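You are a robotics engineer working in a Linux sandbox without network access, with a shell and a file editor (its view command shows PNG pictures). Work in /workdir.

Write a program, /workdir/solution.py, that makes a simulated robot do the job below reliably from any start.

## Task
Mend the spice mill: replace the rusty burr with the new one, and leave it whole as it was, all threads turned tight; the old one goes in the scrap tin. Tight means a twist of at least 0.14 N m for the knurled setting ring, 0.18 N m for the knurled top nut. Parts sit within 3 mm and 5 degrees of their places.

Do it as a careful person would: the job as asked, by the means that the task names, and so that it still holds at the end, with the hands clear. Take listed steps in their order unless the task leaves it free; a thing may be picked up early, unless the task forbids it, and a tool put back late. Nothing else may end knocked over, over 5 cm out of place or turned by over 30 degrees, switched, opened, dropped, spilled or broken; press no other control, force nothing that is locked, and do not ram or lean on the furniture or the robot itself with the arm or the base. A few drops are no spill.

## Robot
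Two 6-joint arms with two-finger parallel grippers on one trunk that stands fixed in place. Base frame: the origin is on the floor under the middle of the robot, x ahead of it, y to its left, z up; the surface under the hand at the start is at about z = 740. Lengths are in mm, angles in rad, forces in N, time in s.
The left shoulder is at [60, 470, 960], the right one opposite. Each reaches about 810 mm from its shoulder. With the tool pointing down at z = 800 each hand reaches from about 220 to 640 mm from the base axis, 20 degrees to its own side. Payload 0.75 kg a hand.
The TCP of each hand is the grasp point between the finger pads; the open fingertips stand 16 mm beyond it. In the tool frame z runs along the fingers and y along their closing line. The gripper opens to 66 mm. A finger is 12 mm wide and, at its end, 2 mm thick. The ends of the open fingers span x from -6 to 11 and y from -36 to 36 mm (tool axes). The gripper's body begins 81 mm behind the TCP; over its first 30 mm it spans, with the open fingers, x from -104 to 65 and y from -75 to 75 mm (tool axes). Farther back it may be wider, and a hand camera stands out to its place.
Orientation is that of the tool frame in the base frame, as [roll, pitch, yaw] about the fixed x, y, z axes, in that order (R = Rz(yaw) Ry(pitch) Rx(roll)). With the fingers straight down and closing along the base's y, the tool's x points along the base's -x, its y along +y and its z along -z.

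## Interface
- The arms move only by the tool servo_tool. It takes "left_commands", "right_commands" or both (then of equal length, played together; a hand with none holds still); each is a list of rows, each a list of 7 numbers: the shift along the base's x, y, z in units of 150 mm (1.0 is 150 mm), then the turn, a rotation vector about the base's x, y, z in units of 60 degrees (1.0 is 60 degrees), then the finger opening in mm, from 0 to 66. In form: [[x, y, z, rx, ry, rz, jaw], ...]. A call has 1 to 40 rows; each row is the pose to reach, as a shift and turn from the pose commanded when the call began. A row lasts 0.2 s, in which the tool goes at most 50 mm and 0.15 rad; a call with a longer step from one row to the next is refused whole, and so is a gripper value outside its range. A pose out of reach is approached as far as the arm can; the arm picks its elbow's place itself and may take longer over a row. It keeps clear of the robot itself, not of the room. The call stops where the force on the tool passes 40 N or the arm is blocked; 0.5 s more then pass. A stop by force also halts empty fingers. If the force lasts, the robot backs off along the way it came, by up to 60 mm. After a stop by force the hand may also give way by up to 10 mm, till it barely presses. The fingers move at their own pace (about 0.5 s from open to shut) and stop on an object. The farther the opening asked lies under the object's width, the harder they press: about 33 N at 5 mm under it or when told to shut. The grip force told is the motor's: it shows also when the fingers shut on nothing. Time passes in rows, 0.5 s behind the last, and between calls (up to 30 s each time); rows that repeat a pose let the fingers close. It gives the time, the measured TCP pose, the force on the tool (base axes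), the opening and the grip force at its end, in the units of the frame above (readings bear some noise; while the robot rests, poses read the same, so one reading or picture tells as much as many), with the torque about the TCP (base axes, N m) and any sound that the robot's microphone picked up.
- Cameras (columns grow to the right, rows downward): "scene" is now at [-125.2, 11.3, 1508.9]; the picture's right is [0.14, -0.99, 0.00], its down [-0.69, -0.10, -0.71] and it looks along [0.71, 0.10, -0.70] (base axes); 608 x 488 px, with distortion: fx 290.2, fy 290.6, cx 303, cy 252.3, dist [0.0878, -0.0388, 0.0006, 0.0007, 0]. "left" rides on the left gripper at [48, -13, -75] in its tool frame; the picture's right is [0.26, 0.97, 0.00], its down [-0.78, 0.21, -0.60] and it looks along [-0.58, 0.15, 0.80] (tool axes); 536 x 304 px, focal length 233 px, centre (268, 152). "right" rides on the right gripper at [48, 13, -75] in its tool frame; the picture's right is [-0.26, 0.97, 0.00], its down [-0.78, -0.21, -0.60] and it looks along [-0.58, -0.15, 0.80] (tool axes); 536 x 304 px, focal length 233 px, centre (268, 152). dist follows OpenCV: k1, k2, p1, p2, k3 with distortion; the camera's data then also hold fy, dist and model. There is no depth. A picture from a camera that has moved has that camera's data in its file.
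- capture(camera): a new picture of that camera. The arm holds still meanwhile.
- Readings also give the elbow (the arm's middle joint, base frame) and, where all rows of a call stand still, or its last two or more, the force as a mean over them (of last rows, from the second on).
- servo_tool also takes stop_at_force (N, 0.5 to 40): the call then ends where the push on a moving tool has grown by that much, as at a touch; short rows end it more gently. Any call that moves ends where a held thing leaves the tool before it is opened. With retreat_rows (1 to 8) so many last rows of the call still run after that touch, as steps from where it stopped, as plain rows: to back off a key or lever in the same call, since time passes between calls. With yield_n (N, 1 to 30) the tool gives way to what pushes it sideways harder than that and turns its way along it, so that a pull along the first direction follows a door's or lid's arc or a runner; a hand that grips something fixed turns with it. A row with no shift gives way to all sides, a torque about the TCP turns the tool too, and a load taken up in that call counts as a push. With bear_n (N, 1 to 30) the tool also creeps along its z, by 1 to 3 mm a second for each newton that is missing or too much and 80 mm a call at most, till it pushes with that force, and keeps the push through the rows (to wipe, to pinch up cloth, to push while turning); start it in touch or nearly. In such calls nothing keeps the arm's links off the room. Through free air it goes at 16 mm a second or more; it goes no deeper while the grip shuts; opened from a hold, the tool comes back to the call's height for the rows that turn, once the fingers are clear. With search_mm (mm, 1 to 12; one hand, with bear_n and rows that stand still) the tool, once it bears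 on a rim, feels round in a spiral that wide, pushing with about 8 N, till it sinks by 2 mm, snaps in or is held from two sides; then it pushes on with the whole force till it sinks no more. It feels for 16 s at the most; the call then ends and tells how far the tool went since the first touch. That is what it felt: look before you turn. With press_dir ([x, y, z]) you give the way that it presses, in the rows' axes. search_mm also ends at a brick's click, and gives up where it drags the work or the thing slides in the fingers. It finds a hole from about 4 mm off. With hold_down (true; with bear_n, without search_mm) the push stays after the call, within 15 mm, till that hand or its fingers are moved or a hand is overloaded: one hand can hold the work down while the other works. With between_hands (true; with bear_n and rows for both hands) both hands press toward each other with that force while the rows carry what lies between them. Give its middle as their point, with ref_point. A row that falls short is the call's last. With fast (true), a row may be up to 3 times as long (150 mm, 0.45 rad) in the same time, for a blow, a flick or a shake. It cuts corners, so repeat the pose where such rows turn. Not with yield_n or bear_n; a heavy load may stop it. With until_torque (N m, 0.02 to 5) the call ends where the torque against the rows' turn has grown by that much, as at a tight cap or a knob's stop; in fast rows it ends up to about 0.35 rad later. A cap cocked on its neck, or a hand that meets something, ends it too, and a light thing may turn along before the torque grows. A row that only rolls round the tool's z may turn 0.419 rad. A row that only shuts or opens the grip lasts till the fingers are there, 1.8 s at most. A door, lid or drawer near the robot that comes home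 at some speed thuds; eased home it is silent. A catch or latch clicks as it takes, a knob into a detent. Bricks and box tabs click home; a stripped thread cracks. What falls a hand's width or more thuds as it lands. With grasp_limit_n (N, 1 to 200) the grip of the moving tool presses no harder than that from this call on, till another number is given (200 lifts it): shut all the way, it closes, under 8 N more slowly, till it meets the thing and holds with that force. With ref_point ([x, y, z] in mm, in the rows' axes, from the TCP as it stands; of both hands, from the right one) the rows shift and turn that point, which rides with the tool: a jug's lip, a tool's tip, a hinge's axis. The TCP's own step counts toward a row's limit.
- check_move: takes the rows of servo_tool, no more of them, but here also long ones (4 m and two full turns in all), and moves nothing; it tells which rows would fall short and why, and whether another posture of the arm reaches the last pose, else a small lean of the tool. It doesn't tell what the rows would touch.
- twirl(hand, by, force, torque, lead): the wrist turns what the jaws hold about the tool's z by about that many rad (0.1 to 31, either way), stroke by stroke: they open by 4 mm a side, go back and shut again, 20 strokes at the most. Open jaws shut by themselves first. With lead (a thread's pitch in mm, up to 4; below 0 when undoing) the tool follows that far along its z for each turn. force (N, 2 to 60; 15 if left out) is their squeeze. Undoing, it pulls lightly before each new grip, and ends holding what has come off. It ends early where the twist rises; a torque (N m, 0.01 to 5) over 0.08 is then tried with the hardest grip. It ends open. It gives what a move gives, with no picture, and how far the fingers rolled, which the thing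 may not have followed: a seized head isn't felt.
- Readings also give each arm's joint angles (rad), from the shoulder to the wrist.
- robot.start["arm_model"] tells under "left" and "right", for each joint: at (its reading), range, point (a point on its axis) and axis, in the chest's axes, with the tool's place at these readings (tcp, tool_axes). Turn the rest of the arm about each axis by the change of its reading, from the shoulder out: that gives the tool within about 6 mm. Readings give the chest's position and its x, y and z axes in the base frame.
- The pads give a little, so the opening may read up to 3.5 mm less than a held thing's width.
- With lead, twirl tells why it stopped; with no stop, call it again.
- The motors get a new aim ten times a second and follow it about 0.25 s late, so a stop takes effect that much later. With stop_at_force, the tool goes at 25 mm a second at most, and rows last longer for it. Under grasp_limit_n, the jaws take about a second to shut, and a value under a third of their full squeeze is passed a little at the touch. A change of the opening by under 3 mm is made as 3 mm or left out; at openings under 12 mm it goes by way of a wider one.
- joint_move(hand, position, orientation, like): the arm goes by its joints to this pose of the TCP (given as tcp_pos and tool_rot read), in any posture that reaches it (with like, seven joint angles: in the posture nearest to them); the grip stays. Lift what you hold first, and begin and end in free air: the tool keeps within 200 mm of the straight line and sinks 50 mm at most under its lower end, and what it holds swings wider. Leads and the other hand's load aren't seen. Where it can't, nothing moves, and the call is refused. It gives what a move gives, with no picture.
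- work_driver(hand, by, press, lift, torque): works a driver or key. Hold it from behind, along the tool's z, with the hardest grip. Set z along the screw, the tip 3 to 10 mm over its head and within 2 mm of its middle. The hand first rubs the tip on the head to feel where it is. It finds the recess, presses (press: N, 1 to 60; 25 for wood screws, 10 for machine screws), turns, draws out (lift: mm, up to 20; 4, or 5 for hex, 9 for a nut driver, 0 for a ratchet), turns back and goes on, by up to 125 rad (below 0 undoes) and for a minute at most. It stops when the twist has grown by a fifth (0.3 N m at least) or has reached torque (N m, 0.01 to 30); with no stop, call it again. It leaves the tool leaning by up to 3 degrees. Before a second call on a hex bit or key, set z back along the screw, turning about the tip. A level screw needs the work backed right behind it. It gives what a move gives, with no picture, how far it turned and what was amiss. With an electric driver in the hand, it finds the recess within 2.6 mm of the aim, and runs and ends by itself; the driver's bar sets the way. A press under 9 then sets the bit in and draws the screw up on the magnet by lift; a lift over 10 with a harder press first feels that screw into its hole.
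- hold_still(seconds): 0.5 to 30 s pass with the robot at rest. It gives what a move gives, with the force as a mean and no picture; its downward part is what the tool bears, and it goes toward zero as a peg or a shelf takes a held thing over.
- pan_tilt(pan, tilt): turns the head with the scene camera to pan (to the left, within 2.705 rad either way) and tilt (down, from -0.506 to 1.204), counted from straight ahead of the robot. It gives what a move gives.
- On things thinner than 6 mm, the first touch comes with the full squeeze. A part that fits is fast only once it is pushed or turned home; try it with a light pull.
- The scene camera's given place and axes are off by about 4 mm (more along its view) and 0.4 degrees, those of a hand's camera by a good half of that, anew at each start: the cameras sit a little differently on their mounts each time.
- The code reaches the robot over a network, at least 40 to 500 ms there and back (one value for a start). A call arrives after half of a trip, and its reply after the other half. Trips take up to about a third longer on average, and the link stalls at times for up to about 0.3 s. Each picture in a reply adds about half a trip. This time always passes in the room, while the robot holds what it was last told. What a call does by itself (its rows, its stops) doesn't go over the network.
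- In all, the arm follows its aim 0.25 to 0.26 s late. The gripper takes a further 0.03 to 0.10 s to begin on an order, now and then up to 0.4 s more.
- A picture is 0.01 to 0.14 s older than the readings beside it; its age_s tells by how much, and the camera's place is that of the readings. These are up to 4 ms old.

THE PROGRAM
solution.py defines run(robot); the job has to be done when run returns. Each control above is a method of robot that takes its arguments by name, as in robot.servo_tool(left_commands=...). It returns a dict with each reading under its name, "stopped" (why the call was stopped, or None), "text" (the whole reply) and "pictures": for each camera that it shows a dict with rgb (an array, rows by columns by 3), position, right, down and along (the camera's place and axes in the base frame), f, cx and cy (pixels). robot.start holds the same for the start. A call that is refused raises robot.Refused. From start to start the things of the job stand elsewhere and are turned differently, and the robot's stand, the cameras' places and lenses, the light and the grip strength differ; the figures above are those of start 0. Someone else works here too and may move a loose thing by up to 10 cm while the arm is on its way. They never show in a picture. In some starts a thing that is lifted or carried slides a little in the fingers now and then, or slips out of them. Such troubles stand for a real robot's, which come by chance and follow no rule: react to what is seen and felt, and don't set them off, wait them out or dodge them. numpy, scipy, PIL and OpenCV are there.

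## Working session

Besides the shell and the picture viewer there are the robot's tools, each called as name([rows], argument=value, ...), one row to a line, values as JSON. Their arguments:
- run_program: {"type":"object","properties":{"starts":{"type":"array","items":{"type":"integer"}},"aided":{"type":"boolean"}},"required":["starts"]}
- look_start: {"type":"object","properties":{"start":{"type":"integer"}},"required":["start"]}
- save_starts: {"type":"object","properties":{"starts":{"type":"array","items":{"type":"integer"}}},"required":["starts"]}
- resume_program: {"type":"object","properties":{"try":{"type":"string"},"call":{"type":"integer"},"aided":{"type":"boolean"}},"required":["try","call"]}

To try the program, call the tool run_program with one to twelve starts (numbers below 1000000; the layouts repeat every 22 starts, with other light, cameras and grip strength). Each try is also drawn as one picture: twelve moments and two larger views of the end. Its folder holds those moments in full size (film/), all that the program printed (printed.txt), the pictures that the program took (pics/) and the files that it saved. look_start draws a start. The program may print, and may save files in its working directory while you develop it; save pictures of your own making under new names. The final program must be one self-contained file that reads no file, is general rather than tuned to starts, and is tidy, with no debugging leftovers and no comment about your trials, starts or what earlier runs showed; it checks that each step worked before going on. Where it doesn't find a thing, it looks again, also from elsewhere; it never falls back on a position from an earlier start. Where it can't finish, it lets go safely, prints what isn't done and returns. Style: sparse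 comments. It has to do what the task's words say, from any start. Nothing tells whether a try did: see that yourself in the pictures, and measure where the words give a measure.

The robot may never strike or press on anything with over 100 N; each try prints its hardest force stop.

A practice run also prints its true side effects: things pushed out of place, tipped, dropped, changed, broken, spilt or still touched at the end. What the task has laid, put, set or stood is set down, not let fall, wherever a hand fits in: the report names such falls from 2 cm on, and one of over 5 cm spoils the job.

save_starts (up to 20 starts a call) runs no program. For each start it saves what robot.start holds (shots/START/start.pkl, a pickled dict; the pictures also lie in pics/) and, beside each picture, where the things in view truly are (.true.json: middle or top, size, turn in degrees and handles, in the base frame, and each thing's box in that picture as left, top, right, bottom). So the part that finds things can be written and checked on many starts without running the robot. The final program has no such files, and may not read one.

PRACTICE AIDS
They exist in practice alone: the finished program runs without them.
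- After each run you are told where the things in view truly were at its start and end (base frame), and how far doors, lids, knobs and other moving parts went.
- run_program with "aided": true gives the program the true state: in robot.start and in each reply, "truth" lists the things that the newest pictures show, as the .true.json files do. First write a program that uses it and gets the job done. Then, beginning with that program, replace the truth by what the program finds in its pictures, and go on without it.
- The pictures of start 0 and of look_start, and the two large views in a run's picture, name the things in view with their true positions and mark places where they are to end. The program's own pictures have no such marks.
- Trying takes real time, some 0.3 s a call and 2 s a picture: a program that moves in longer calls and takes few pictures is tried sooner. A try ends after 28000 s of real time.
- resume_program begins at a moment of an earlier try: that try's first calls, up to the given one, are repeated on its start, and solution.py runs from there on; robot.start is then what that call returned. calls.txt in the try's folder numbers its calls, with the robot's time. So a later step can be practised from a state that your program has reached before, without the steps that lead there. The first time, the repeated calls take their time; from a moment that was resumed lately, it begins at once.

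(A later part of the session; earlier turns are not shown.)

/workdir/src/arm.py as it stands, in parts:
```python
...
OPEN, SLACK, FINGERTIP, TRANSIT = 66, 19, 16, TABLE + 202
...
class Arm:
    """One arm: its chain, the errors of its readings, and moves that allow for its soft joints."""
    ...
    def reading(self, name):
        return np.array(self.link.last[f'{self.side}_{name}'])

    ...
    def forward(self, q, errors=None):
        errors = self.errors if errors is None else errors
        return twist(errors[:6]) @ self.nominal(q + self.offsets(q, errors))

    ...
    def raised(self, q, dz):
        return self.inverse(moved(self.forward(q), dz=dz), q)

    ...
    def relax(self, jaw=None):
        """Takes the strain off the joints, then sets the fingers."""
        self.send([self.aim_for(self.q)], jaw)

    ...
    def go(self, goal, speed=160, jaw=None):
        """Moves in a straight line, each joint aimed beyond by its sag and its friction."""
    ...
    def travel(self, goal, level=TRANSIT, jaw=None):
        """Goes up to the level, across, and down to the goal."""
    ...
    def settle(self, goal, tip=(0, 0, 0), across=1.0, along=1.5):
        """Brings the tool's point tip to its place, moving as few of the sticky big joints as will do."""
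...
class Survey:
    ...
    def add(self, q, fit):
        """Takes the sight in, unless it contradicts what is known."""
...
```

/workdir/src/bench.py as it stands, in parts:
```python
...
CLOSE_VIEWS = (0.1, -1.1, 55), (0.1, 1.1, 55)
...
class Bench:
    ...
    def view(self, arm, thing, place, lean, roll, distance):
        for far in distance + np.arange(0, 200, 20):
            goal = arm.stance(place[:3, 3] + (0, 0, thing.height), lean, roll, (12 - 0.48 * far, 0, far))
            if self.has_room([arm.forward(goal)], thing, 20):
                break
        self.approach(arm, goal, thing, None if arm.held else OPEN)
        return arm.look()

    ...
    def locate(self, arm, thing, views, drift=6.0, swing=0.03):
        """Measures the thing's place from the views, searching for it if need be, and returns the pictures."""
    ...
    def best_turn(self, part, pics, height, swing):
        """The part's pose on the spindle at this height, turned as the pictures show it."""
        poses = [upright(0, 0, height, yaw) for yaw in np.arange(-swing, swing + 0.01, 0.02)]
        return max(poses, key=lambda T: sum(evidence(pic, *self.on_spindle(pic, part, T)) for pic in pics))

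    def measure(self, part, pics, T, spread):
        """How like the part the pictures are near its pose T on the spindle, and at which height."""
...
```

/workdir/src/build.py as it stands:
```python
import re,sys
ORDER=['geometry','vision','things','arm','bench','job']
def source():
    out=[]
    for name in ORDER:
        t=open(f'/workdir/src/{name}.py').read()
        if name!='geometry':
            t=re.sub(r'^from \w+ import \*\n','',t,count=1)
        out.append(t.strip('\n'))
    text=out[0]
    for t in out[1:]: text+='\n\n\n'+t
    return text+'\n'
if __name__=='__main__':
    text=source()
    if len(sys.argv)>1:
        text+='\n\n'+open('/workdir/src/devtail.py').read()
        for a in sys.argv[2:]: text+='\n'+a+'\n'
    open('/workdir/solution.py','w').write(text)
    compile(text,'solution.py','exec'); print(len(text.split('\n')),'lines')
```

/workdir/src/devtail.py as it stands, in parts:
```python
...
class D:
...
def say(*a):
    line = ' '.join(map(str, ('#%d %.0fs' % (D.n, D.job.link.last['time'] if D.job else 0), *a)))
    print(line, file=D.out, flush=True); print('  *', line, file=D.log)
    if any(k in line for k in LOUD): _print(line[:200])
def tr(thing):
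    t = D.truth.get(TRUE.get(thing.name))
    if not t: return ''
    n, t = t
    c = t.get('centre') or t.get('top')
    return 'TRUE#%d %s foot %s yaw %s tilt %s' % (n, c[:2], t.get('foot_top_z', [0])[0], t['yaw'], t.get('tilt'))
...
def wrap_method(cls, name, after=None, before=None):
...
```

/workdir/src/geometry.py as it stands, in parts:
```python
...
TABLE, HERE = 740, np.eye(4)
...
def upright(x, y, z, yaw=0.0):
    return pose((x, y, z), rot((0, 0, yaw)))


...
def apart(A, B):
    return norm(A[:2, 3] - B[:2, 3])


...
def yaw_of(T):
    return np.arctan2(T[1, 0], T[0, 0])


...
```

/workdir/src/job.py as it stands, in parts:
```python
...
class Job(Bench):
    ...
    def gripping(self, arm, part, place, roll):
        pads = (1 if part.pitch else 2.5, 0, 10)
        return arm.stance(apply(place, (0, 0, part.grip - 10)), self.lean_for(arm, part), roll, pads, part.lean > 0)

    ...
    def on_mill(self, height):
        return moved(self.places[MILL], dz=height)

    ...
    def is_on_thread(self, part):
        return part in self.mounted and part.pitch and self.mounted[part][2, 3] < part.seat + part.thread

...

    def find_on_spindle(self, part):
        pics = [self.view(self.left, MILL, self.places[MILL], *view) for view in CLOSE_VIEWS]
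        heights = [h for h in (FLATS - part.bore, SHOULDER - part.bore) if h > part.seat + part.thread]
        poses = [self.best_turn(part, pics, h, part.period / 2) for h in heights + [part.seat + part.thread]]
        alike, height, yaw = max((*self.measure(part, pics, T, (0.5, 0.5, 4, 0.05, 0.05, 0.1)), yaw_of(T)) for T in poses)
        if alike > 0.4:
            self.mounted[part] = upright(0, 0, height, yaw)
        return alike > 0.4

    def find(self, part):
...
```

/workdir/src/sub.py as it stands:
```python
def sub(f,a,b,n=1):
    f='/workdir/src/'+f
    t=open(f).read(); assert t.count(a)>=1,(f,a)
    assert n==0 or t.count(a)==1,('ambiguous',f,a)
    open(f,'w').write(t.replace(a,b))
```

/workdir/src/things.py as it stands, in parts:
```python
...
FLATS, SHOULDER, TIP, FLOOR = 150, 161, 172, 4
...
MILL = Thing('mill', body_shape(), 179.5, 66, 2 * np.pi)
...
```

```bash
cd /workdir/src; python _slips.py 30 | cut -c1-230; grep -h "on mill" ../runs/0[2345]*/out.txt | cut -c1-150
```

```text
038_start30 grip ('217 377.2', '2', 'p [522.3 175.1 915.9]') last p [522.3 175.1 915.9] slip ('218 380.4', '15', 'p [510.5 169. 915.4]') row 11  
038_start35 grip ('466 819.3', '2', 'p [342. 110. 780.1]') last p [342. 110. 780.1] slip ('467 820.8', '8', 'p [341.2 109.8 885.7]') row 4   new burr [340.2 109.0] yaw -0.0 tilt 0.0 TRUE#478 [339.0, 104.0] foot yaw -121.0 tilt 0
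038_start37 grip ('372 635.0', '2', 'p [507.4 -168. 781.6]') last p [507.4 -168. 781.6] slip ('373 636.7', '8', 'p [507.7 -168.6 896.9]') row 5   new burr [508.9 -163.5 744.0] yaw 0.0 tilt 0.0 TRUE#384 [496.0, -161.0] foot 744.0 y
038_start37 grip ('788 1314.0', '2', 'p [500.5 124.6 919. ]') last p [500.5 124.6 919. ] slip ('789 1316.1', '4', 'p [486.4 109.7 918.9]') row 4   top nut on mill TRUE#799 [493.0, 121.0] foot 901.0 yaw 142.0 tilt 0
038_start37 grip ('818 1359.9', '4', 'p [488.7 110.5 922.2]') last p [488.7 110.5 922.2] slip ('819 1360.9', '2', 'p [487.5 111.3 922.8]') row 1   top nut on mill TRUE#829 [493.0, 121.0] foot 901.0 yaw 143.0 tilt 0
038_start40 grip ('400 731.1', '2', 'p [386.1 109.3 778.9]') last p [386.1 109.3 778.9] slip ('401 732.7', '8', 'p [387.1 109.1 880.2]') row 4   new burr [384.2 108.2] yaw -0.0 tilt 0.0 TRUE#412 [375.0, 99.0] foot yaw -71.0 tilt 0
041_start49 grip ('530 945.8', '2', 'p [562.7 318.5 756.5]') last p [562.7 318.5 756.5] slip ('531 947.7', '8', 'p [563.3 317.8 911.8]') row 6   crank [605.1 304.9] yaw -20.8 tilt 0.0 TRUE#543 [563.0, 313.0] foot yaw -22.0 tilt 0
041_start49 grip ('554 995.1', '2', 'p [605.9 302.9 756. ]') last p [605.9 302.9 756. ] slip ('555 997.0', '9', 'p [605.1 302.4 916.3]') row 6   crank** [660.6 321.4] yaw 83.5 tilt 0.0 TRUE#567 [613.0, 314.0] foot yaw -7.0 tilt 90
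041_start51 grip ('389 803.6', '2', 'p [424.2 -159.2 783.4]') last p [424.2 -159.2 783.4] slip ('390 805.4', '8', 'p [423.4 -158.5 899.9]') row 5   new burr* [425.0 -150.9 744.0] yaw 17.6 tilt 0.0 TRUE#401 [420.0, -156.0] foot 744
041_start51 grip ('672 1367.6', '2', 'p [514.2 203.2 754. ]') last p [514.2 203.2 754. ] slip ('673 1370.3', '8', 'p [514. 203.8 961.9]') row 8 thud  crank [533.8 96.4] yaw -106.4 tilt 0.0 TRUE#686 [542.0, 130.0] foot yaw -107.0 t
041_start52 grip ('319 589.1', '2', 'p [526.1 172.6 849. ]') last p [525. 171.4 981.3] slip ('323 595.7', '5', 'p [383.3 102.8 984. ]') row 5 thud  rusty burr* [342.8 145.6] yaw 99.1 tilt 0.0 TRUE#333 [342.0, 126.0] foot 721.0 yaw
041_start53 grip ('284 519.5', '2', 'p [477.5 117.9 872.4]') last p [477. 120.5 924.8] slip ('286 523.3', '4', 'p [475. 121.3 994.2]') row 4   hopper on mill TRUE#294 [469.0, 117.0] foot 822.0 yaw -101.0 tilt 0
042_start30 grip ('636 1037.2', '2', 'p [306.4 300.1 756.5]') last p [306.4 300.1 756.5] slip ('637 1038.9', '8', 'p [307.1 299.5 904.4]') row 6   lab setting ring from [310. 225.] ([396.0, 136.0, 746.0], 156.0, 0)
042_start30 grip ('676 1101.3', '2', 'p [319.5 40.7 757.1]') last p [319.5 40.7 757.1] slip ('677 1102.8', '8', 'p [319. 41.8 877.1]') row 5   lab top nut from [290. 220.] ([226.0, 267.0, 749.0], 90.0, 0)
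042_start44 grip ('154 309.5', '2', 'p [500.6 243.2 926.2]') last p [403.3 430.9 961.6] slip ('161 321.9', '9', 'p [403.8 430.3 837.4]') row 6 thud  top nut [405.3 443.3] yaw -0.0 tilt 0.0 TRUE#173 [412.0, 442.0] foot yaw 151.0 ti
042_start46 grip ('1164 1829.6', '2', 'p [301.4 72.1 753.2]') last p [301.4 72.1 753.2] slip ('1165 1831.8', '8', 'p [302. 69.7 963.8]') row 8 thud  lab crank from [500. 695.] None
042_start46 grip ('1204 1885.9', '2', 'p [378.9 102.6 750.4]') last p [378.9 102.6 750.4] slip ('1205 1887.6', '8', 'p [379.1 102.4 912. ]') row 6   lab new burr from [300. 255.] None
045_start51 grip ('604 1185.8', '2', 'p [302.7 144.6 779.8]') last p [302.7 144.6 779.8] slip ('605 1188.4', '8', 'p [302.7 144.4 982.8]') row 8 thud  new burr* [303.9 121.9] yaw 69.8 tilt 0.0 TRUE#617 [302.0, 124.0] foot 721.0 ya
045_start51 grip ('885 1763.9', '2', 'p [354.3 237.1 758.6]') last p [354.3 237.1 758.6] slip ('886 1766.3', '8', 'p [355. 237.4 943.9]') row 7 thud  top nut [486.1 348.8] yaw 0.0 tilt 0.0 TRUE#900 [487.0, 346.0] foot yaw -143.0 t
046_start51 grip ('412 859.9', '2', 'p [424.6 -159.6 783.6]') last p [295.5 -85.7 981.1] slip ('416 872.3', '9', 'p [296. -85.6 803.9]') row 9   new burr [309.1 -85.9] yaw 0.0 tilt 0.0 TRUE#429 [304.0, -86.0] foot yaw -158.0 tilt 
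046_start51 grip ('650 1352.1', '2', 'p [527.7 65. 765.1]') last p [529.3 86.1 811.6] slip ('652 1357.3', '8', 'p [528.1 89.4 1004.9]') row 8 thud  new burr* [450.3 159.3] yaw -72.3 tilt 0.0 TRUE#664 [448.0, 153.0] foot 721.0 yaw 
046_start51 grip ('1017 2146.7', '2', 'p [503.5 149.4 764.3]') last p [503.5 149.4 764.3] slip ('1018 2149.0', '5', 'p [505.1 149.1 819.8]') row 5   new burr [520.9 143.9] yaw 0.0 tilt 0.0 TRUE#1031 [519.0, 143.0] foot yaw -74.0 t
047_start50 grip ('893 1589.6', '2', 'p [390.2 324.6 757.4]') last p [390.2 324.6 757.4] slip ('894 1591.5', '8', 'p [390.7 325.5 927.9]') row 6 thud  crank [388.7 295.5] yaw -97.8 tilt 0.0 TRUE#907 [400.0, 335.0] foot yaw -99.0 t
047_start50 grip ('954 1717.4', '2', 'p [456.1 325.7 758.1]') last p [456.7 327.6 961.4] slip ('957 1725.5', '29', 'p [386.9 444.5 963.1]') row 19 thud  crank** [362.6 413.9] yaw 158.1 tilt 0.0 TRUE#968 [369.0, 412.0] foot yaw -11
047_start50 grip ('981 1783.1', '2', 'p [369. 455.2 765.2]') last p [420.1 594.3 1006.7] slip ('985 1797.0', '11', 'p [420.4 594.2 932.8]') row 4 thud  crank [481.4 527.8] yaw -159.5 tilt 0.0 TRUE#1014 [530.0, 536.0] foot 718.0 ya
049_start55 grip ('331 735.2', '2', 'p [325.9 -98.1 780.2]') last p [325.9 -98.1 780.2] slip ('332 737.3', '8', 'p [324.9 -98.7 892.8]') row 4   rusty burr [326.1 -95.9] yaw 0.0 tilt 0.0 TRUE#347 [312.0, -99.0] foot yaw 164.0 tilt
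049_start56 grip ('431 721.7', '2', 'p [295.6 -50.4 780.7]') last p [295.6 -50.4 780.7] slip ('432 724.3', '8', 'p [294.1 -49.5 982.1]') row 8 thud  new burr [295.7 -48.6] yaw 0.0 tilt 0.0 TRUE#446 [301.0, -49.0] foot yaw 49.0 til
049_start61 grip ('151 317.9', '2', 'p [472. 191.5 926.1]') last p [472.3 193. 961. ] slip ('157 328.5', '7', 'p [380.8 375.4 962.2]') row 6 thud  top nut* [411.7 271.4] yaw 77.1 tilt 0.0 TRUE#174 [417.0, 274.0] foot 735.0 yaw -1.
049_start61 grip ('194 392.4', '2', 'p [476.3 190. 908.8]') last p [372.9 366.1 962.4] slip ('199 400.0', '9', 'p [373.5 365.7 877.3]') row 4 thud  crank** [427.8 385.8] yaw -171.0 tilt 0.0 TRUE#214 [435.0, 386.0] foot yaw -82.0 t
049_start61 grip ('596 1192.1', '2', 'p [312.4 81.2 758.8]') last p [312.4 81.2 758.8] slip ('597 1194.0', '5', 'p [313.4 80. 816.4]') row 5   crank [274.1 97.3] yaw 127.3 tilt 0.0 TRUE#612 [303.0, 63.0] foot yaw 128.0 tilt 0
049_start61 grip ('725 1481.4', '2', 'p [376.7 381.4 757.5]') last p [376.7 381.4 757.5] slip ('726 1483.8', '8', 'p [376.9 380.4 961.6]') row 8 thud  top nut [389.7 332.9] yaw 0.0 tilt 0.0 TRUE#743 [398.0, 332.0] foot yaw 95.0 ti
049_start62 grip ('641 1159.1', '2', 'p [518.6 241. 919.6]') last p [527.4 243.9 920.5] slip ('652 1171.1', '1', 'p [533.4 250.6 923.4]') row 1  
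051_start57 grip ('148 257.6', '2', 'p [480.3 167.8 927.7]') last p [409.8 366.3 962.8] slip ('155 268.9', '9', 'p [408.9 365.2 783.6]') row 9   top nut [403.0 368.6] yaw 0.0 tilt 0.0 TRUE#171 [405.0, 371.0] foot yaw -51.0 tilt 0
051_start57 grip ('422 672.5', '2', 'p [439. -92.4 784.2]') last p [439. -92.4 784.2] slip ('423 673.9', '8', 'p [437.6 -93.3 883.9]') row 4   new burr [436.3 -90.2 744.0] yaw 4.7 tilt 0.0 TRUE#434 [440.0, -87.0] foot 744.0 yaw -8
051_start57 grip ('444 701.9', '2', 'p [436.1 -90.1 784.5]') last p [436.1 -90.1 784.5] slip ('445 703.2', '8', 'p [435.8 -90.5 883.7]') row 4   new burr [439.0 -84.2 744.0] yaw 4.9 tilt 0.0 TRUE#456 [442.0, -81.0] foot 744.0 yaw 
051_start57 grip ('583 894.8', '2', 'p [294.1 -18.7 755.9]') last p [294.1 -18.7 755.9] slip ('584 896.2', '8', 'p [294.1 -19.7 870.3]') row 4   setting ring [287.9 -20.8] yaw 0.0 tilt 0.0 TRUE#599 [292.0, -21.0] foot yaw -2.0 til
051_start57 grip ('612 943.4', '2', 'p [291.2 -20.2 759.3]') last p [291.2 -20.2 759.3] slip ('613 944.8', '5', 'p [292.9 -20.5 814.3]') row 5   setting ring [286.8 -23.8] yaw 0.0 tilt 0.0 TRUE#628 [292.0, -24.0] foot yaw -3.0 til
051_start66 grip ('570 1061.7', '2', 'p [429.9 444.4 756. ]') last p [429.9 444.4 756. ] slip ('571 1063.6', '8', 'p [431.1 444.4 898.9]') row 5   top nut [436.5 430.3] yaw 0.0 tilt 0.0 TRUE#586 [436.0, 428.0] foot yaw 157.0 tilt 
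051_start70 grip ('243 416.2', '2', 'p [504.8 116.2 902.7]') last p [505.3 119.6 942.5] slip ('247 423.9', '2', 'p [503. 121.4 962.2]') row 2  
051_start72 grip ('298 524.0', '2', 'p [491.7 174.8 849.6]') last p [488.8 176. 978.9] slip ('302 531.2', '5', 'p [347.9 126.6 986.1]') row 4 thud  rusty burr* [399.6 142.6] yaw 26.2 tilt 0.0 TRUE#316 [409.0, 140.0] foot 721.0 yaw
051_start72 grip ('376 659.5', '2', 'p [609.7 279.9 764.6]') last p [593.9 281.2 1005.8] slip ('379 667.3', '17', 'p [412.4 167.8 1007. ]') row 12 thud  rusty burr* [236.7 204.1] yaw -20.0 tilt 0.0 TRUE#393 [249.0, 202.0] foot 721
051_start72 grip ('447 792.7', '2', 'p [350. 98.2 778.5]') last p [350. 98.2 778.5] slip ('448 794.3', '8', 'p [349. 97.5 895. ]') row 5   rusty burr [346.2 98.2] yaw 0.0 tilt 0.0 TRUE#463 [356.0, 96.0] foot yaw -122.0 tilt 0
051_start72 grip ('688 1195.9', '2', 'p [383.3 435.8 755.9]') last p [383.3 435.8 755.9] slip ('689 1197.3', '8', 'p [384.5 435.8 855.2]') row 4   crank [380.1 426.4] yaw -101.6 tilt 0.0 TRUE#704 [399.0, 465.0] foot yaw -100.0 til
051_start73 grip ('540 985.0', '2', 'p [374.5 349.9 754.2]') last p [374.5 349.9 754.2] slip ('541 986.8', '8', 'p [374.5 350. 868.5]') row 4   crank [378.9 340.9] yaw -63.1 tilt 0.0 TRUE#556 [360.0, 379.0] foot yaw -64.0 tilt 0
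#475 805s FOUND setting ring on mill TRUE#475 [466.0, 80.0] foot 878.0 yaw 8.0 tilt 0
#799 1328s FOUND top nut on mill TRUE#799 [493.0, 121.0] foot 901.0 yaw 142.0 tilt 0
#829 1372s FOUND top nut on mill TRUE#829 [493.0, 121.0] foot 901.0 yaw 143.0 tilt 0
#294 532s FOUND hopper on mill TRUE#294 [469.0, 117.0] foot 822.0 yaw -101.0 tilt 0
```

```bash
cd /workdir/src; cat > _e.py <<'E'
from sub import sub
sub('job.py', '''    def find_on_spindle(self, part):
        pics = [self.view(self.left, MILL, self.places[MILL], *view) for view in CLOSE_VIEWS]
        heights = [h for h in (FLATS - part.bore, SHOULDER - part.bore) if h > part.seat + part.thread]
        poses = [self.best_turn(part, pics, h, part.period / 2) for h in heights + [part.seat + part.thread]]
        alike, height, yaw = max((*self.measure(part, pics, T, (0.5, 0.5, 4, 0.05, 0.05, 0.1)), yaw_of(T)) for T in poses)
        if alike > 0.4:
            self.mounted[part] = upright(0, 0, height, yaw)
        return alike > 0.4
''', '''    def feel_for(self, part, height):
        """Tells by shutting the fingers whether the part is on the spindle at this height."""
        arm = self.left
        goal = self.gripping(arm, part, self.on_mill(height), 0)
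        arm.travel(arm.raised(goal, 12), jaw=OPEN)
        arm.go(goal, 30)
        arm.settle(goal, (0, 0, 10))
        arm.relax(jaw=0)
        width = arm.reading('opening')
        arm.relax(OPEN)
        return abs(width - part.width) < 3

    def find_on_spindle(self, part):
        """Looks for the part on the spindle, and feels for a round one, whose metal may not stand out there."""
        pics, rest = self.locate(self.left, MILL, CLOSE_VIEWS), part.seat + part.thread
        heights = [rest] + [step - part.bore for step in (FLATS, SHOULDER) if step - part.bore > rest]
        poses = [self.best_turn(part, pics, height, part.period / 2) for height in heights]
        alike, height, yaw = max((*self.measure(part, pics, T, (0.5, 0.5, 4, 0.05, 0.05, 0.1)), yaw_of(T)) for T in poses)
        if alike > 0.4:
            self.mounted[part] = upright(0, 0, height, yaw)
        elif not part.period and self.feel_for(part, rest):
            self.mounted[part] = upright(0, 0, rest)
        return part in self.mounted
''')
E
python _e.py
cat >> devtail.py <<'E'
DROP = 0      # mean path (mm) near the mill before a practice drop
DROP_ONLY = None
_send = Arm.send
def send(self, aims, jaw=None, **k):
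    job, part = D.job, self.held
    if DROP and part and not k and jaw is None and self.lean is not None and not job.is_on_thread(part):
        key = (part.name, D.step >= 9)
        if not hasattr(job, 'dropped'): job.dropped, job.rng = set(), np.random.default_rng(int(job.places[MILL][0, 3] * 1000))
        if key not in job.dropped and (DROP_ONLY is None or part.name in DROP_ONLY):
            last = self.forward(self.aim) @ self.grip
            for i, aim in enumerate(aims):
                T = self.forward(aim) @ self.grip
                d, last = norm(T[:3, 3] - last[:3, 3]), T
                if apart(T, job.places[MILL]) < 70 and job.rng.random() < 1 - np.exp(-d / DROP):
                    job.dropped.add(key)
                    _send(self, aims[:i + 1])
                    T = self.tool @ self.grip
                    say('FOUND lab drop', part.name, 'off %.0f height %.0f' % (apart(T, job.places[MILL]), T[2, 3] - TABLE))
                    self.held = None
                    _send(self, [self.aim], self.width + 8); _send(self, [self.aim] * 3)
                    self.held = part
                    return _send(self, [self.aim], 0) and _send(self, aims[i:])
    return _send(self, aims, jaw, **k)
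Arm.send = send
wrap_method(Job, 'feel_for', lambda self, r, part, h: say('FOUND felt', part.name, r, tr(part)))
E
cd ..; python src/build.py dev DROP=90 "LOUD=('PRINT','ERROR','lab drop')"
```

```text
2007 lines
```

run_program(starts=[76,77], aided=true)

```text
start 76: the program ran to its end; ended at 2045 s after 795 calls; force stops 0; side effects: none; picture: runs/054_start76/film.png
truly, at the start (base frame, mm): spice mill body middle [455.0, 133.0, 826.0], turned -97.0 degrees; new burr middle [481.0, -171.0, 761.0], turned -72.0 degrees; mill hopper middle [456.0, 133.0, 850.0], turned -97.0 degrees; mill crank middle [461.0, 173.0, 907.0], turned -97.0 degrees; knurled setting ring middle [456.0, 133.0, 884.0], turned -97.0 degrees; knurled top nut middle [456.0, 133.0, 910.0], turned -97.0 degrees; rusty burr middle [456.0, 133.0, 827.0], turned -97.0 degrees; scrap tin top [688.0, -143.0, 744.0], turned -106.0 degrees; spare part tray middle [481.0, -171.0, 746.0], turned -72.0 degrees
truly, at the end (base frame, mm): spice mill body middle [452.0, 128.0, 826.0], turned -85.0 degrees; new burr middle [482.0, -171.0, 761.0], turned -72.0 degrees; mill hopper middle [452.0, 129.0, 850.0], turned -83.0 degrees; mill crank middle [391.0, 434.0, 756.0], turned -62.0 degrees; knurled setting ring middle [525.0, 295.0, 746.0], turned 0.0 degrees; knurled top nut middle [468.0, 141.0, 843.0], turned -63.0 degrees; rusty burr middle [452.0, 128.0, 827.0], turned -81.0 degrees; scrap tin top [688.0, -143.0, 744.0], turned -106.0 degrees; small yellow t-shirt middle [612.0, 491.0, 774.0], its own corners (two of the hem, then the upper outer ends) [[612.0, 422.0, 742.0], [612.0, 479.0, 741.0], [706.0, 520.0, 741.0], [530.0, 432.0, 745.0]], the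 middle of its top edge [617.0, 582.0, 741.0], 21% lying open; spare part tray middle [482.0, -171.0, 746.0], turned -72.0 degrees
#156 317s FOUND lab drop top nut off 3 height 204
#159 321s PRINT Trying to take off the top nut: the top nut left the fingers.
#349 681s FOUND lab drop setting ring off 1 height 159
#352 686s PRINT Trying to take off the top nut: the setting ring left the fingers.
#494 961s PRINT Trying to take off the setting ring: the setting ring left the fingers.
#555 1070s FOUND lab drop hopper off 1 height 100
#558 1074s PRINT Trying to take off the hopper: the hopper left the fingers.
#591 1210s PRINT Trying to take off the hopper: the mill could not be measured.
#624 1344s PRINT Trying to take off the hopper: the mill could not be measured.
#657 1476s PRINT Trying to take off the hopper: the mill could not be measured.
#690 1611s PRINT Trying to take off the hopper: the mill could not be measured.
#723 1754s PRINT Trying to take off the hopper: the mill could not be measured.
#756 1894s PRINT Trying to take off the hopper: the mill could not be measured.
#790 2036s PRINT Trying to take off the hopper: the mill could not be measured.
#795 2045s PRINT Not done: take off the hopper; take off the rusty burr; put the rusty burr in the scrap tin; fetch the new burr; fit the new burr; fit the hopper; set the hopper straight; fit the set

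start 77: the program ran to its end; ended at 5351 s after 1485 calls; force stops 0; side effects: none; picture: runs/054_start77/film.png
truly, at the start (base frame, mm): spice mill body middle [453.0, 125.0, 826.0], turned -142.0 degrees; new burr middle [456.0, -36.0, 761.0], turned -89.0 degrees; mill hopper middle [453.0, 124.0, 850.0], turned -142.0 degrees; mill crank middle [485.0, 149.0, 907.0], turned -142.0 degrees; knurled setting ring middle [453.0, 124.0, 884.0], turned -142.0 degrees; knurled top nut middle [453.0, 124.0, 910.0], turned -142.0 degrees; rusty burr middle [453.0, 124.0, 827.0], turned -142.0 degrees; scrap tin top [604.0, -131.0, 744.0], turned -72.0 degrees; spare part tray middle [456.0, -36.0, 746.0], turned -89.0 degrees
truly, at the end (base frame, mm): spice mill body middle [453.0, 128.0, 826.0], turned -137.0 degrees; new burr middle [453.0, 127.0, 827.0], turned -63.0 degrees; mill hopper middle [343.0, 214.0, 768.0], turned -123.0 degrees; mill crank middle [383.0, 419.0, 756.0], turned -106.0 degrees; knurled setting ring middle [560.0, 274.0, 746.0], turned -39.0 degrees; knurled top nut middle [503.0, 326.0, 749.0], turned 176.0 degrees; rusty burr middle [609.0, -130.0, 761.0], turned 167.0 degrees; scrap tin top [604.0, -131.0, 744.0], turned -72.0 degrees; small yellow t-shirt middle [562.0, 541.0, 774.0], its own corners (two of the hem, then the upper outer ends) [[562.0, 472.0, 742.0], [562.0, 529.0, 741.0], [656.0, 570.0, 741.0], [480.0, 482.0, 745.0]], the middle of its top edge [567.0, 632.0, 741.0], 21% lying open
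#188 392s FOUND lab drop crank off 0 height 170
#191 397s PRINT Trying to take off the crank: the crank left the fingers.
#274 568s FOUND lab drop setting ring off 2 height 171
#277 573s PRINT Trying to take off the setting ring: the setting ring left the fingers.
#307 628s PRINT Trying to take off the setting ring: the setting ring left the fingers.
#370 741s FOUND lab drop hopper off 36 height 199
#373 745s PRINT Trying to take off the hopper: the hopper left the fingers.
#571 1369s FOUND lab drop new burr off 1 height 188
#574 1374s PRINT Trying to fit the new burr: the new burr left the fingers.
#752 1992s PRINT Trying to fit the hopper: the hopper is not to be seen.
#855 2445s PRINT Trying to fit the hopper: the hopper is not to be seen.
#959 2907s PRINT Trying to fit the hopper: the hopper is not to be seen.
#1055 3355s PRINT Trying to fit the hopper: the hopper is not to be seen.
#1165 3887s PRINT Trying to fit the hopper: the hopper is not to be seen.
#1270 4382s PRINT Trying to fit the hopper: the hopper is not to be seen.
#1374 4857s PRINT Trying to fit the hopper: the hopper is not to be seen.
#1479 5312s PRINT Trying to fit the hopper: the hopper is not to be seen.
#1485 5351s PRINT Not done: fit the hopper; set the hopper straight; fit the setting ring; fit the crank; fit the top nut; set the crank straight.
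```

```bash
cd /workdir; sed -n '16,200p' runs/054_start76/out.txt | cut -c1-170 | awk -F'#' '{split($2,a," "); if (a[1]<630) print}'
```

```text
#85 166s located mill [449.0 133.8 740.0] yaw -96.4 tilt 0.0 TRUE#85 [455.0, 133.0] foot 740.0 yaw -97.0 tilt 0 rel opper 0  ring 0 crank 0 p nut 0
#88 177s inspected [449.0 133.8 740.0] yaw -96.1 tilt 0.0 hopper 0.9 crank -1.4 match 0.90 TRUE#88 [455.0, 133.0] foot 740.0 yaw -97.0 tilt 0 rel opper 0  ring 0 crank 0 
#154 315s loose True
#156 317s FOUND lab drop top nut off 3 height 204
#159 321s PRINT Trying to take off the top nut: the top nut left the fingers.
#169 335s located mill [450.0 134.7 740.0] yaw -97.6 tilt 0.0 TRUE#169 [455.0, 133.0] foot 740.0 yaw -97.0 tilt 0 rel opper 0  ring 0 crank 0
#169 335s measure top nut like 0.07 height 170.7 TRUE#169 [474.0, 124.0] foot 825.0 yaw -107.0 tilt 67
#176 348s FOUND felt top nut False TRUE#169 [474.0, 124.0] foot 825.0 yaw -107.0 tilt 67
#186 364s recognise 0.37 top nut* hint [ 494. -133.] [481.9 -161.7 744.0] yaw 77.1 tilt 0.0 TRUE#186 [474.0, 124.0] foot 825.0 yaw -107.0 tilt 67
#192 374s recognise 0.33 top nut* hint [ 449. -205.] [462.1 -176.1 744.0] yaw 154.3 tilt 0.0 TRUE#192 [474.0, 124.0] foot 825.0 yaw -107.0 tilt 67
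#198 383s recognise 0.33 top nut* hint [ 431. -148.] [462.1 -174.9 744.0] yaw 46.3 tilt 0.0 TRUE#198 [474.0, 124.0] foot 825.0 yaw -107.0 tilt 67
#208 403s recognise 0.33 top nut hint [452. 131.] [416.5 95.1 740.0] yaw -148.0 tilt 0.0 TRUE#208 [474.0, 124.0] foot 825.0 yaw -107.0 tilt 67
#216 417s recognise 0.13 top nut hint [242. -25.] [208.3 0.3 740.0] yaw 0.0 tilt 0.0 TRUE#210 [474.0, 124.0] foot 825.0 yaw -107.0 tilt 67
#224 436s recognise 0.09 top nut hint [287. -52.] [253.3 -73.5 740.0] yaw 0.0 tilt 0.0 TRUE#210 [474.0, 124.0] foot 825.0 yaw -107.0 tilt 67
#235 463s recognise 0.36 top nut* hint [ 515. -175.] [483.1 -178.5 744.0] yaw -66.9 tilt 0.0 TRUE#235 [474.0, 124.0] foot 825.0 yaw -107.0 tilt 67
#241 473s recognise 0.39 top nut* hint [ 452. -136.] [483.1 -168.3 744.0] yaw -113.2 tilt 0.0 TRUE#241 [474.0, 124.0] foot 825.0 yaw -107.0 tilt 67
#249 490s recognise 0.39 top nut hint [719. 368.] [739.3 375.3 740.0] yaw 0.0 tilt 0.0 TRUE#241 [474.0, 124.0] foot 825.0 yaw -107.0 tilt 67
#262 516s recognise 0.10 top nut hint [380. -55.] [353.5 -87.3 740.0] yaw 0.0 tilt 0.0 TRUE#241 [474.0, 124.0] foot 825.0 yaw -107.0 tilt 67
#268 526s recognise 0.15 top nut* hint [ 386. -133.] [417.1 -152.7 740.0] yaw 61.7 tilt 0.0 TRUE#241 [474.0, 124.0] foot 825.0 yaw -107.0 tilt 67
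#280 548s located mill [450.0 134.7 740.0] yaw -97.7 tilt 0.0 TRUE#280 [455.0, 133.0] foot 740.0 yaw -97.0 tilt 0 rel opper 0  ring 0 crank 0
#283 558s inspected [450.0 134.7 740.0] yaw -96.0 tilt 0.0 hopper -1.7 crank -3.2 match 0.83 TRUE#283 [455.0, 133.0] foot 740.0 yaw -97.0 tilt 0 rel opper 0  ring 0 crank
#295 576s spot crank [402.3 399.0 740.0] yaw -64.3 tilt 0.0
#298 582s grip crank shift [-0.4   0.37 -0.46] turn [ 0.39  5.74 -3.49] now [404.4 398.0 761.7] yaw -60.8 tilt 6.1 TRUE#298 [391.0, 434.0] foot 751.0 yaw -62.0 tilt 9
#304 590s located crank [402.3 401.3 740.0] yaw -62.2 tilt 0.0 TRUE#304 [391.0, 434.0] foot 740.0 yaw -62.0 tilt 0 
#310 600s located mill [450.3 134.5 740.0] yaw -95.4 tilt 0.0 TRUE#310 [455.0, 133.0] foot 740.0 yaw -97.0 tilt 0 rel opper 0  ring 0
#313 608s inspected [450.3 134.5 740.0] yaw -96.8 tilt 0.0 hopper -0.9 match 0.90 TRUE#313 [455.0, 133.0] foot 740.0 yaw -97.0 tilt 0 rel opper 0  ring 0
#348 680s loose True
#349 681s FOUND lab drop setting ring off 1 height 159
#352 686s PRINT Trying to take off the top nut: the setting ring left the fingers.
#363 700s located mill [450.2 133.9 740.0] yaw -96.0 tilt 0.0 TRUE#363 [455.0, 133.0] foot 740.0 yaw -97.0 tilt 0 rel opper 0
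#363 700s measure setting ring like 0.63 height 141.4 TRUE#363 [456.0, 133.0] foot 883.0 yaw 77.0 tilt 0
#363 700s measure setting ring like 0.56 height 143.6 TRUE#363 [456.0, 133.0] foot 883.0 yaw 77.0 tilt 0
#363 700s measure setting ring like 0.22 height 159.2 TRUE#363 [456.0, 133.0] foot 883.0 yaw 77.0 tilt 0
#363 700s FOUND setting ring on mill TRUE#363 [456.0, 133.0] foot 883.0 yaw 77.0 tilt 0
#369 709s located mill [450.0 134.2 740.0] yaw -96.4 tilt 0.0 TRUE#369 [455.0, 133.0] foot 740.0 yaw -97.0 tilt 0 rel opper 0  ring 174
#369 709s measure top nut like 0.00 height 172.9 TRUE#369 [474.0, 124.0] foot 824.0 yaw -107.0 tilt 66
#374 718s FOUND felt top nut False TRUE#369 [474.0, 124.0] foot 824.0 yaw -107.0 tilt 66
#384 734s recognise 0.34 top nut* hint [ 494. -130.] [480.1 -160.5 744.0] yaw 108.0 tilt 0.0 TRUE#384 [474.0, 124.0] foot 824.0 yaw -107.0 tilt 66
#390 744s recognise 0.33 top nut* hint [ 449. -205.] [462.1 -176.1 744.0] yaw 154.3 tilt 0.0 TRUE#390 [474.0, 124.0] foot 824.0 yaw -107.0 tilt 66
#396 754s recognise 0.34 top nut* hint [ 431. -148.] [463.9 -173.1 744.0] yaw 15.4 tilt 0.0 TRUE#396 [474.0, 124.0] foot 824.0 yaw -107.0 tilt 66
#404 771s recognise 0.33 top nut* hint [452. 131.] [416.5 95.1 740.0] yaw -148.0 tilt 0.0 TRUE#401 [474.0, 124.0] foot 824.0 yaw -107.0 tilt 66
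#412 785s recognise 0.13 top nut hint [242. -22.] [208.3 -2.1 740.0] yaw 0.0 tilt 0.0 TRUE#406 [473.0, 143.0] foot 825.0 yaw -70.0 tilt 70
#420 804s recognise 0.10 top nut hint [284. -52.] [248.5 -69.9 740.0] yaw 0.0 tilt 0.0 TRUE#406 [473.0, 143.0] foot 825.0 yaw -70.0 tilt 70
#426 814s recognise 0.10 top nut hint [ 248. -103.] [212.5 -124.5 740.0] yaw 0.0 tilt 0.0 TRUE#406 [473.0, 143.0] foot 825.0 yaw -70.0 tilt 70
#437 841s recognise 0.33 top nut* hint [ 518. -178.] [482.5 -177.9 744.0] yaw -36.1 tilt 0.0 TRUE#437 [473.0, 143.0] foot 825.0 yaw -70.0 tilt 70
#443 851s recognise 0.42 top nut* hint [ 455. -136.] [484.3 -162.9 744.0] yaw 46.3 tilt 0.0 TRUE#443 [473.0, 143.0] foot 825.0 yaw -70.0 tilt 70
#456 879s recognise 0.16 top nut* hint [ 386. -130.] [415.3 -146.1 740.0] yaw 61.7 tilt 0.0 TRUE#456 [473.0, 143.0] foot 825.0 yaw -70.0 tilt 70
#462 888s recognise 0.10 top nut hint [383. -55.] [349.3 -87.3 740.0] yaw 0.0 tilt 0.0 TRUE#462 [473.0, 143.0] foot 825.0 yaw -70.0 tilt 70
#473 915s recognise 0.36 top nut* hint [ 641. -106.] [630.7 -100.5 744.0] yaw 154.3 tilt 0.0 TRUE#462 [473.0, 143.0] foot 825.0 yaw -70.0 tilt 70
#477 926s FOUND search top nut* [484.3 -162.9 744.0] yaw 46.3 tilt 0.0 TRUE#477 [473.0, 143.0] foot 825.0 yaw -70.0 tilt 70
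#477 926s == step 3 take off the top nut wall 1005
#477 926s == step 4 take off the crank wall 1005
#477 926s == step 5 take off the setting ring wall 1005
#482 933s located mill [448.7 134.3 740.0] yaw -93.8 tilt 0.0 TRUE#482 [454.0, 134.0] foot 740.0 yaw -96.0 tilt 0 rel opper 2  ring 175
#485 942s inspected [448.7 134.3 740.0] yaw -96.1 tilt 0.0 hopper 2.3 match 0.84 TRUE#485 [454.0, 134.0] foot 740.0 yaw -96.0 tilt 0 rel opper 2  ring 175
#493 960s > stopped in row 14 (left hand): the held thing left the tool; the commanded pose is now the measured one
#494 961s PRINT Trying to take off the setting ring: the setting ring left the fingers.
#499 966s == step 5 take off the setting ring wall 1059
#505 976s located mill [447.5 130.4 740.0] yaw -91.4 tilt 0.0 TRUE#505 [452.0, 128.0] foot 740.0 yaw -85.0 tilt 0 rel opper 1  ring 164
#508 984s inspected [447.5 130.4 740.0] yaw -83.9 tilt 0.0 hopper 0.6 match 0.81 TRUE#508 [452.0, 128.0] foot 740.0 yaw -85.0 tilt 0 rel opper 1  ring 164
#525 1019s loose True
#528 1022s spot setting ring [520.0 295.0 740.0] yaw -114.2 tilt 0.0
#531 1027s grip setting ring shift [-0.42  0.45  0.51] turn [ 0.09 -1.33  0.  ] now [516.5 296.7 758.6] yaw -114.2 tilt 1.6 TRUE#531 [522.0, 297.0] foot 760.0 yaw 1.0 til
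#537 1035s located setting ring [520.2 295.6 740.0] yaw -114.3 tilt 0.0 TRUE#537 [525.0, 295.0] foot 740.0 yaw 0.0 tilt 0 
#537 1035s == step 6 take off the hopper wall 1156
#544 1047s located mill [447.0 129.9 740.0] yaw -83.6 tilt 0.0 TRUE#544 [452.0, 128.0] foot 740.0 yaw -85.0 tilt 0 rel opper 1
#547 1056s inspected [447.0 129.9 740.0] yaw -85.0 tilt 0.0 hopper 1.4 match 0.90 TRUE#547 [452.0, 128.0] foot 740.0 yaw -85.0 tilt 0 rel opper 1
#555 1070s FOUND lab drop hopper off 1 height 100
#558 1074s PRINT Trying to take off the hopper: the hopper left the fingers.
#565 1082s NOT sighted mill like 0.18
#567 1086s NOT sighted mill like 0.22
#574 1123s scene mill [451.5 127.9 740.0] yaw -85.3 tilt 0.0 TRUE#574 [452.0, 128.0] foot 740.0 yaw -85.0 tilt 0
#574 1123s FOUND search mill [451.5 127.9 740.0] yaw -85.3 tilt 0.0 TRUE#574 [452.0, 128.0] foot 740.0 yaw -85.0 tilt 0
#576 1141s NOT sighted mill like 0.19
#578 1146s NOT sighted mill like 0.25
#586 1186s scene mill [451.2 128.1 740.0] yaw -85.3 tilt 0.0 TRUE#586 [452.0, 128.0] foot 740.0 yaw -85.0 tilt 0
#586 1186s FOUND search mill [451.2 128.1 740.0] yaw -85.3 tilt 0.0 TRUE#586 [452.0, 128.0] foot 740.0 yaw -85.0 tilt 0
#588 1205s NOT sighted mill like 0.14
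#591 1210s NOT sighted mill like 0.19
#591 1210s PRINT Trying to take off the hopper: the mill could not be measured.
#598 1219s NOT sighted mill like 0.17
#600 1222s NOT sighted mill like 0.18
#607 1260s scene mill [451.7 128.8 740.0] yaw -85.3 tilt 0.0 TRUE#607 [452.0, 128.0] foot 740.0 yaw -85.0 tilt 0
#607 1260s FOUND search mill [451.7 128.8 740.0] yaw -85.3 tilt 0.0 TRUE#607 [452.0, 128.0] foot 740.0 yaw -85.0 tilt 0
#609 1277s NOT sighted mill like 0.18
#611 1281s NOT sighted mill like 0.27
#619 1320s scene mill [451.5 128.0 740.0] yaw -85.3 tilt 0.0 TRUE#619 [452.0, 128.0] foot 740.0 yaw -85.0 tilt 0
#619 1320s FOUND search mill [451.5 128.0 740.0] yaw -85.3 tilt 0.0 TRUE#619 [452.0, 128.0] foot 740.0 yaw -85.0 tilt 0
#621 1339s NOT sighted mill like 0.17
#624 1344s NOT sighted mill like 0.18
#624 1344s PRINT Trying to take off the hopper: the mill could not be measured.
```

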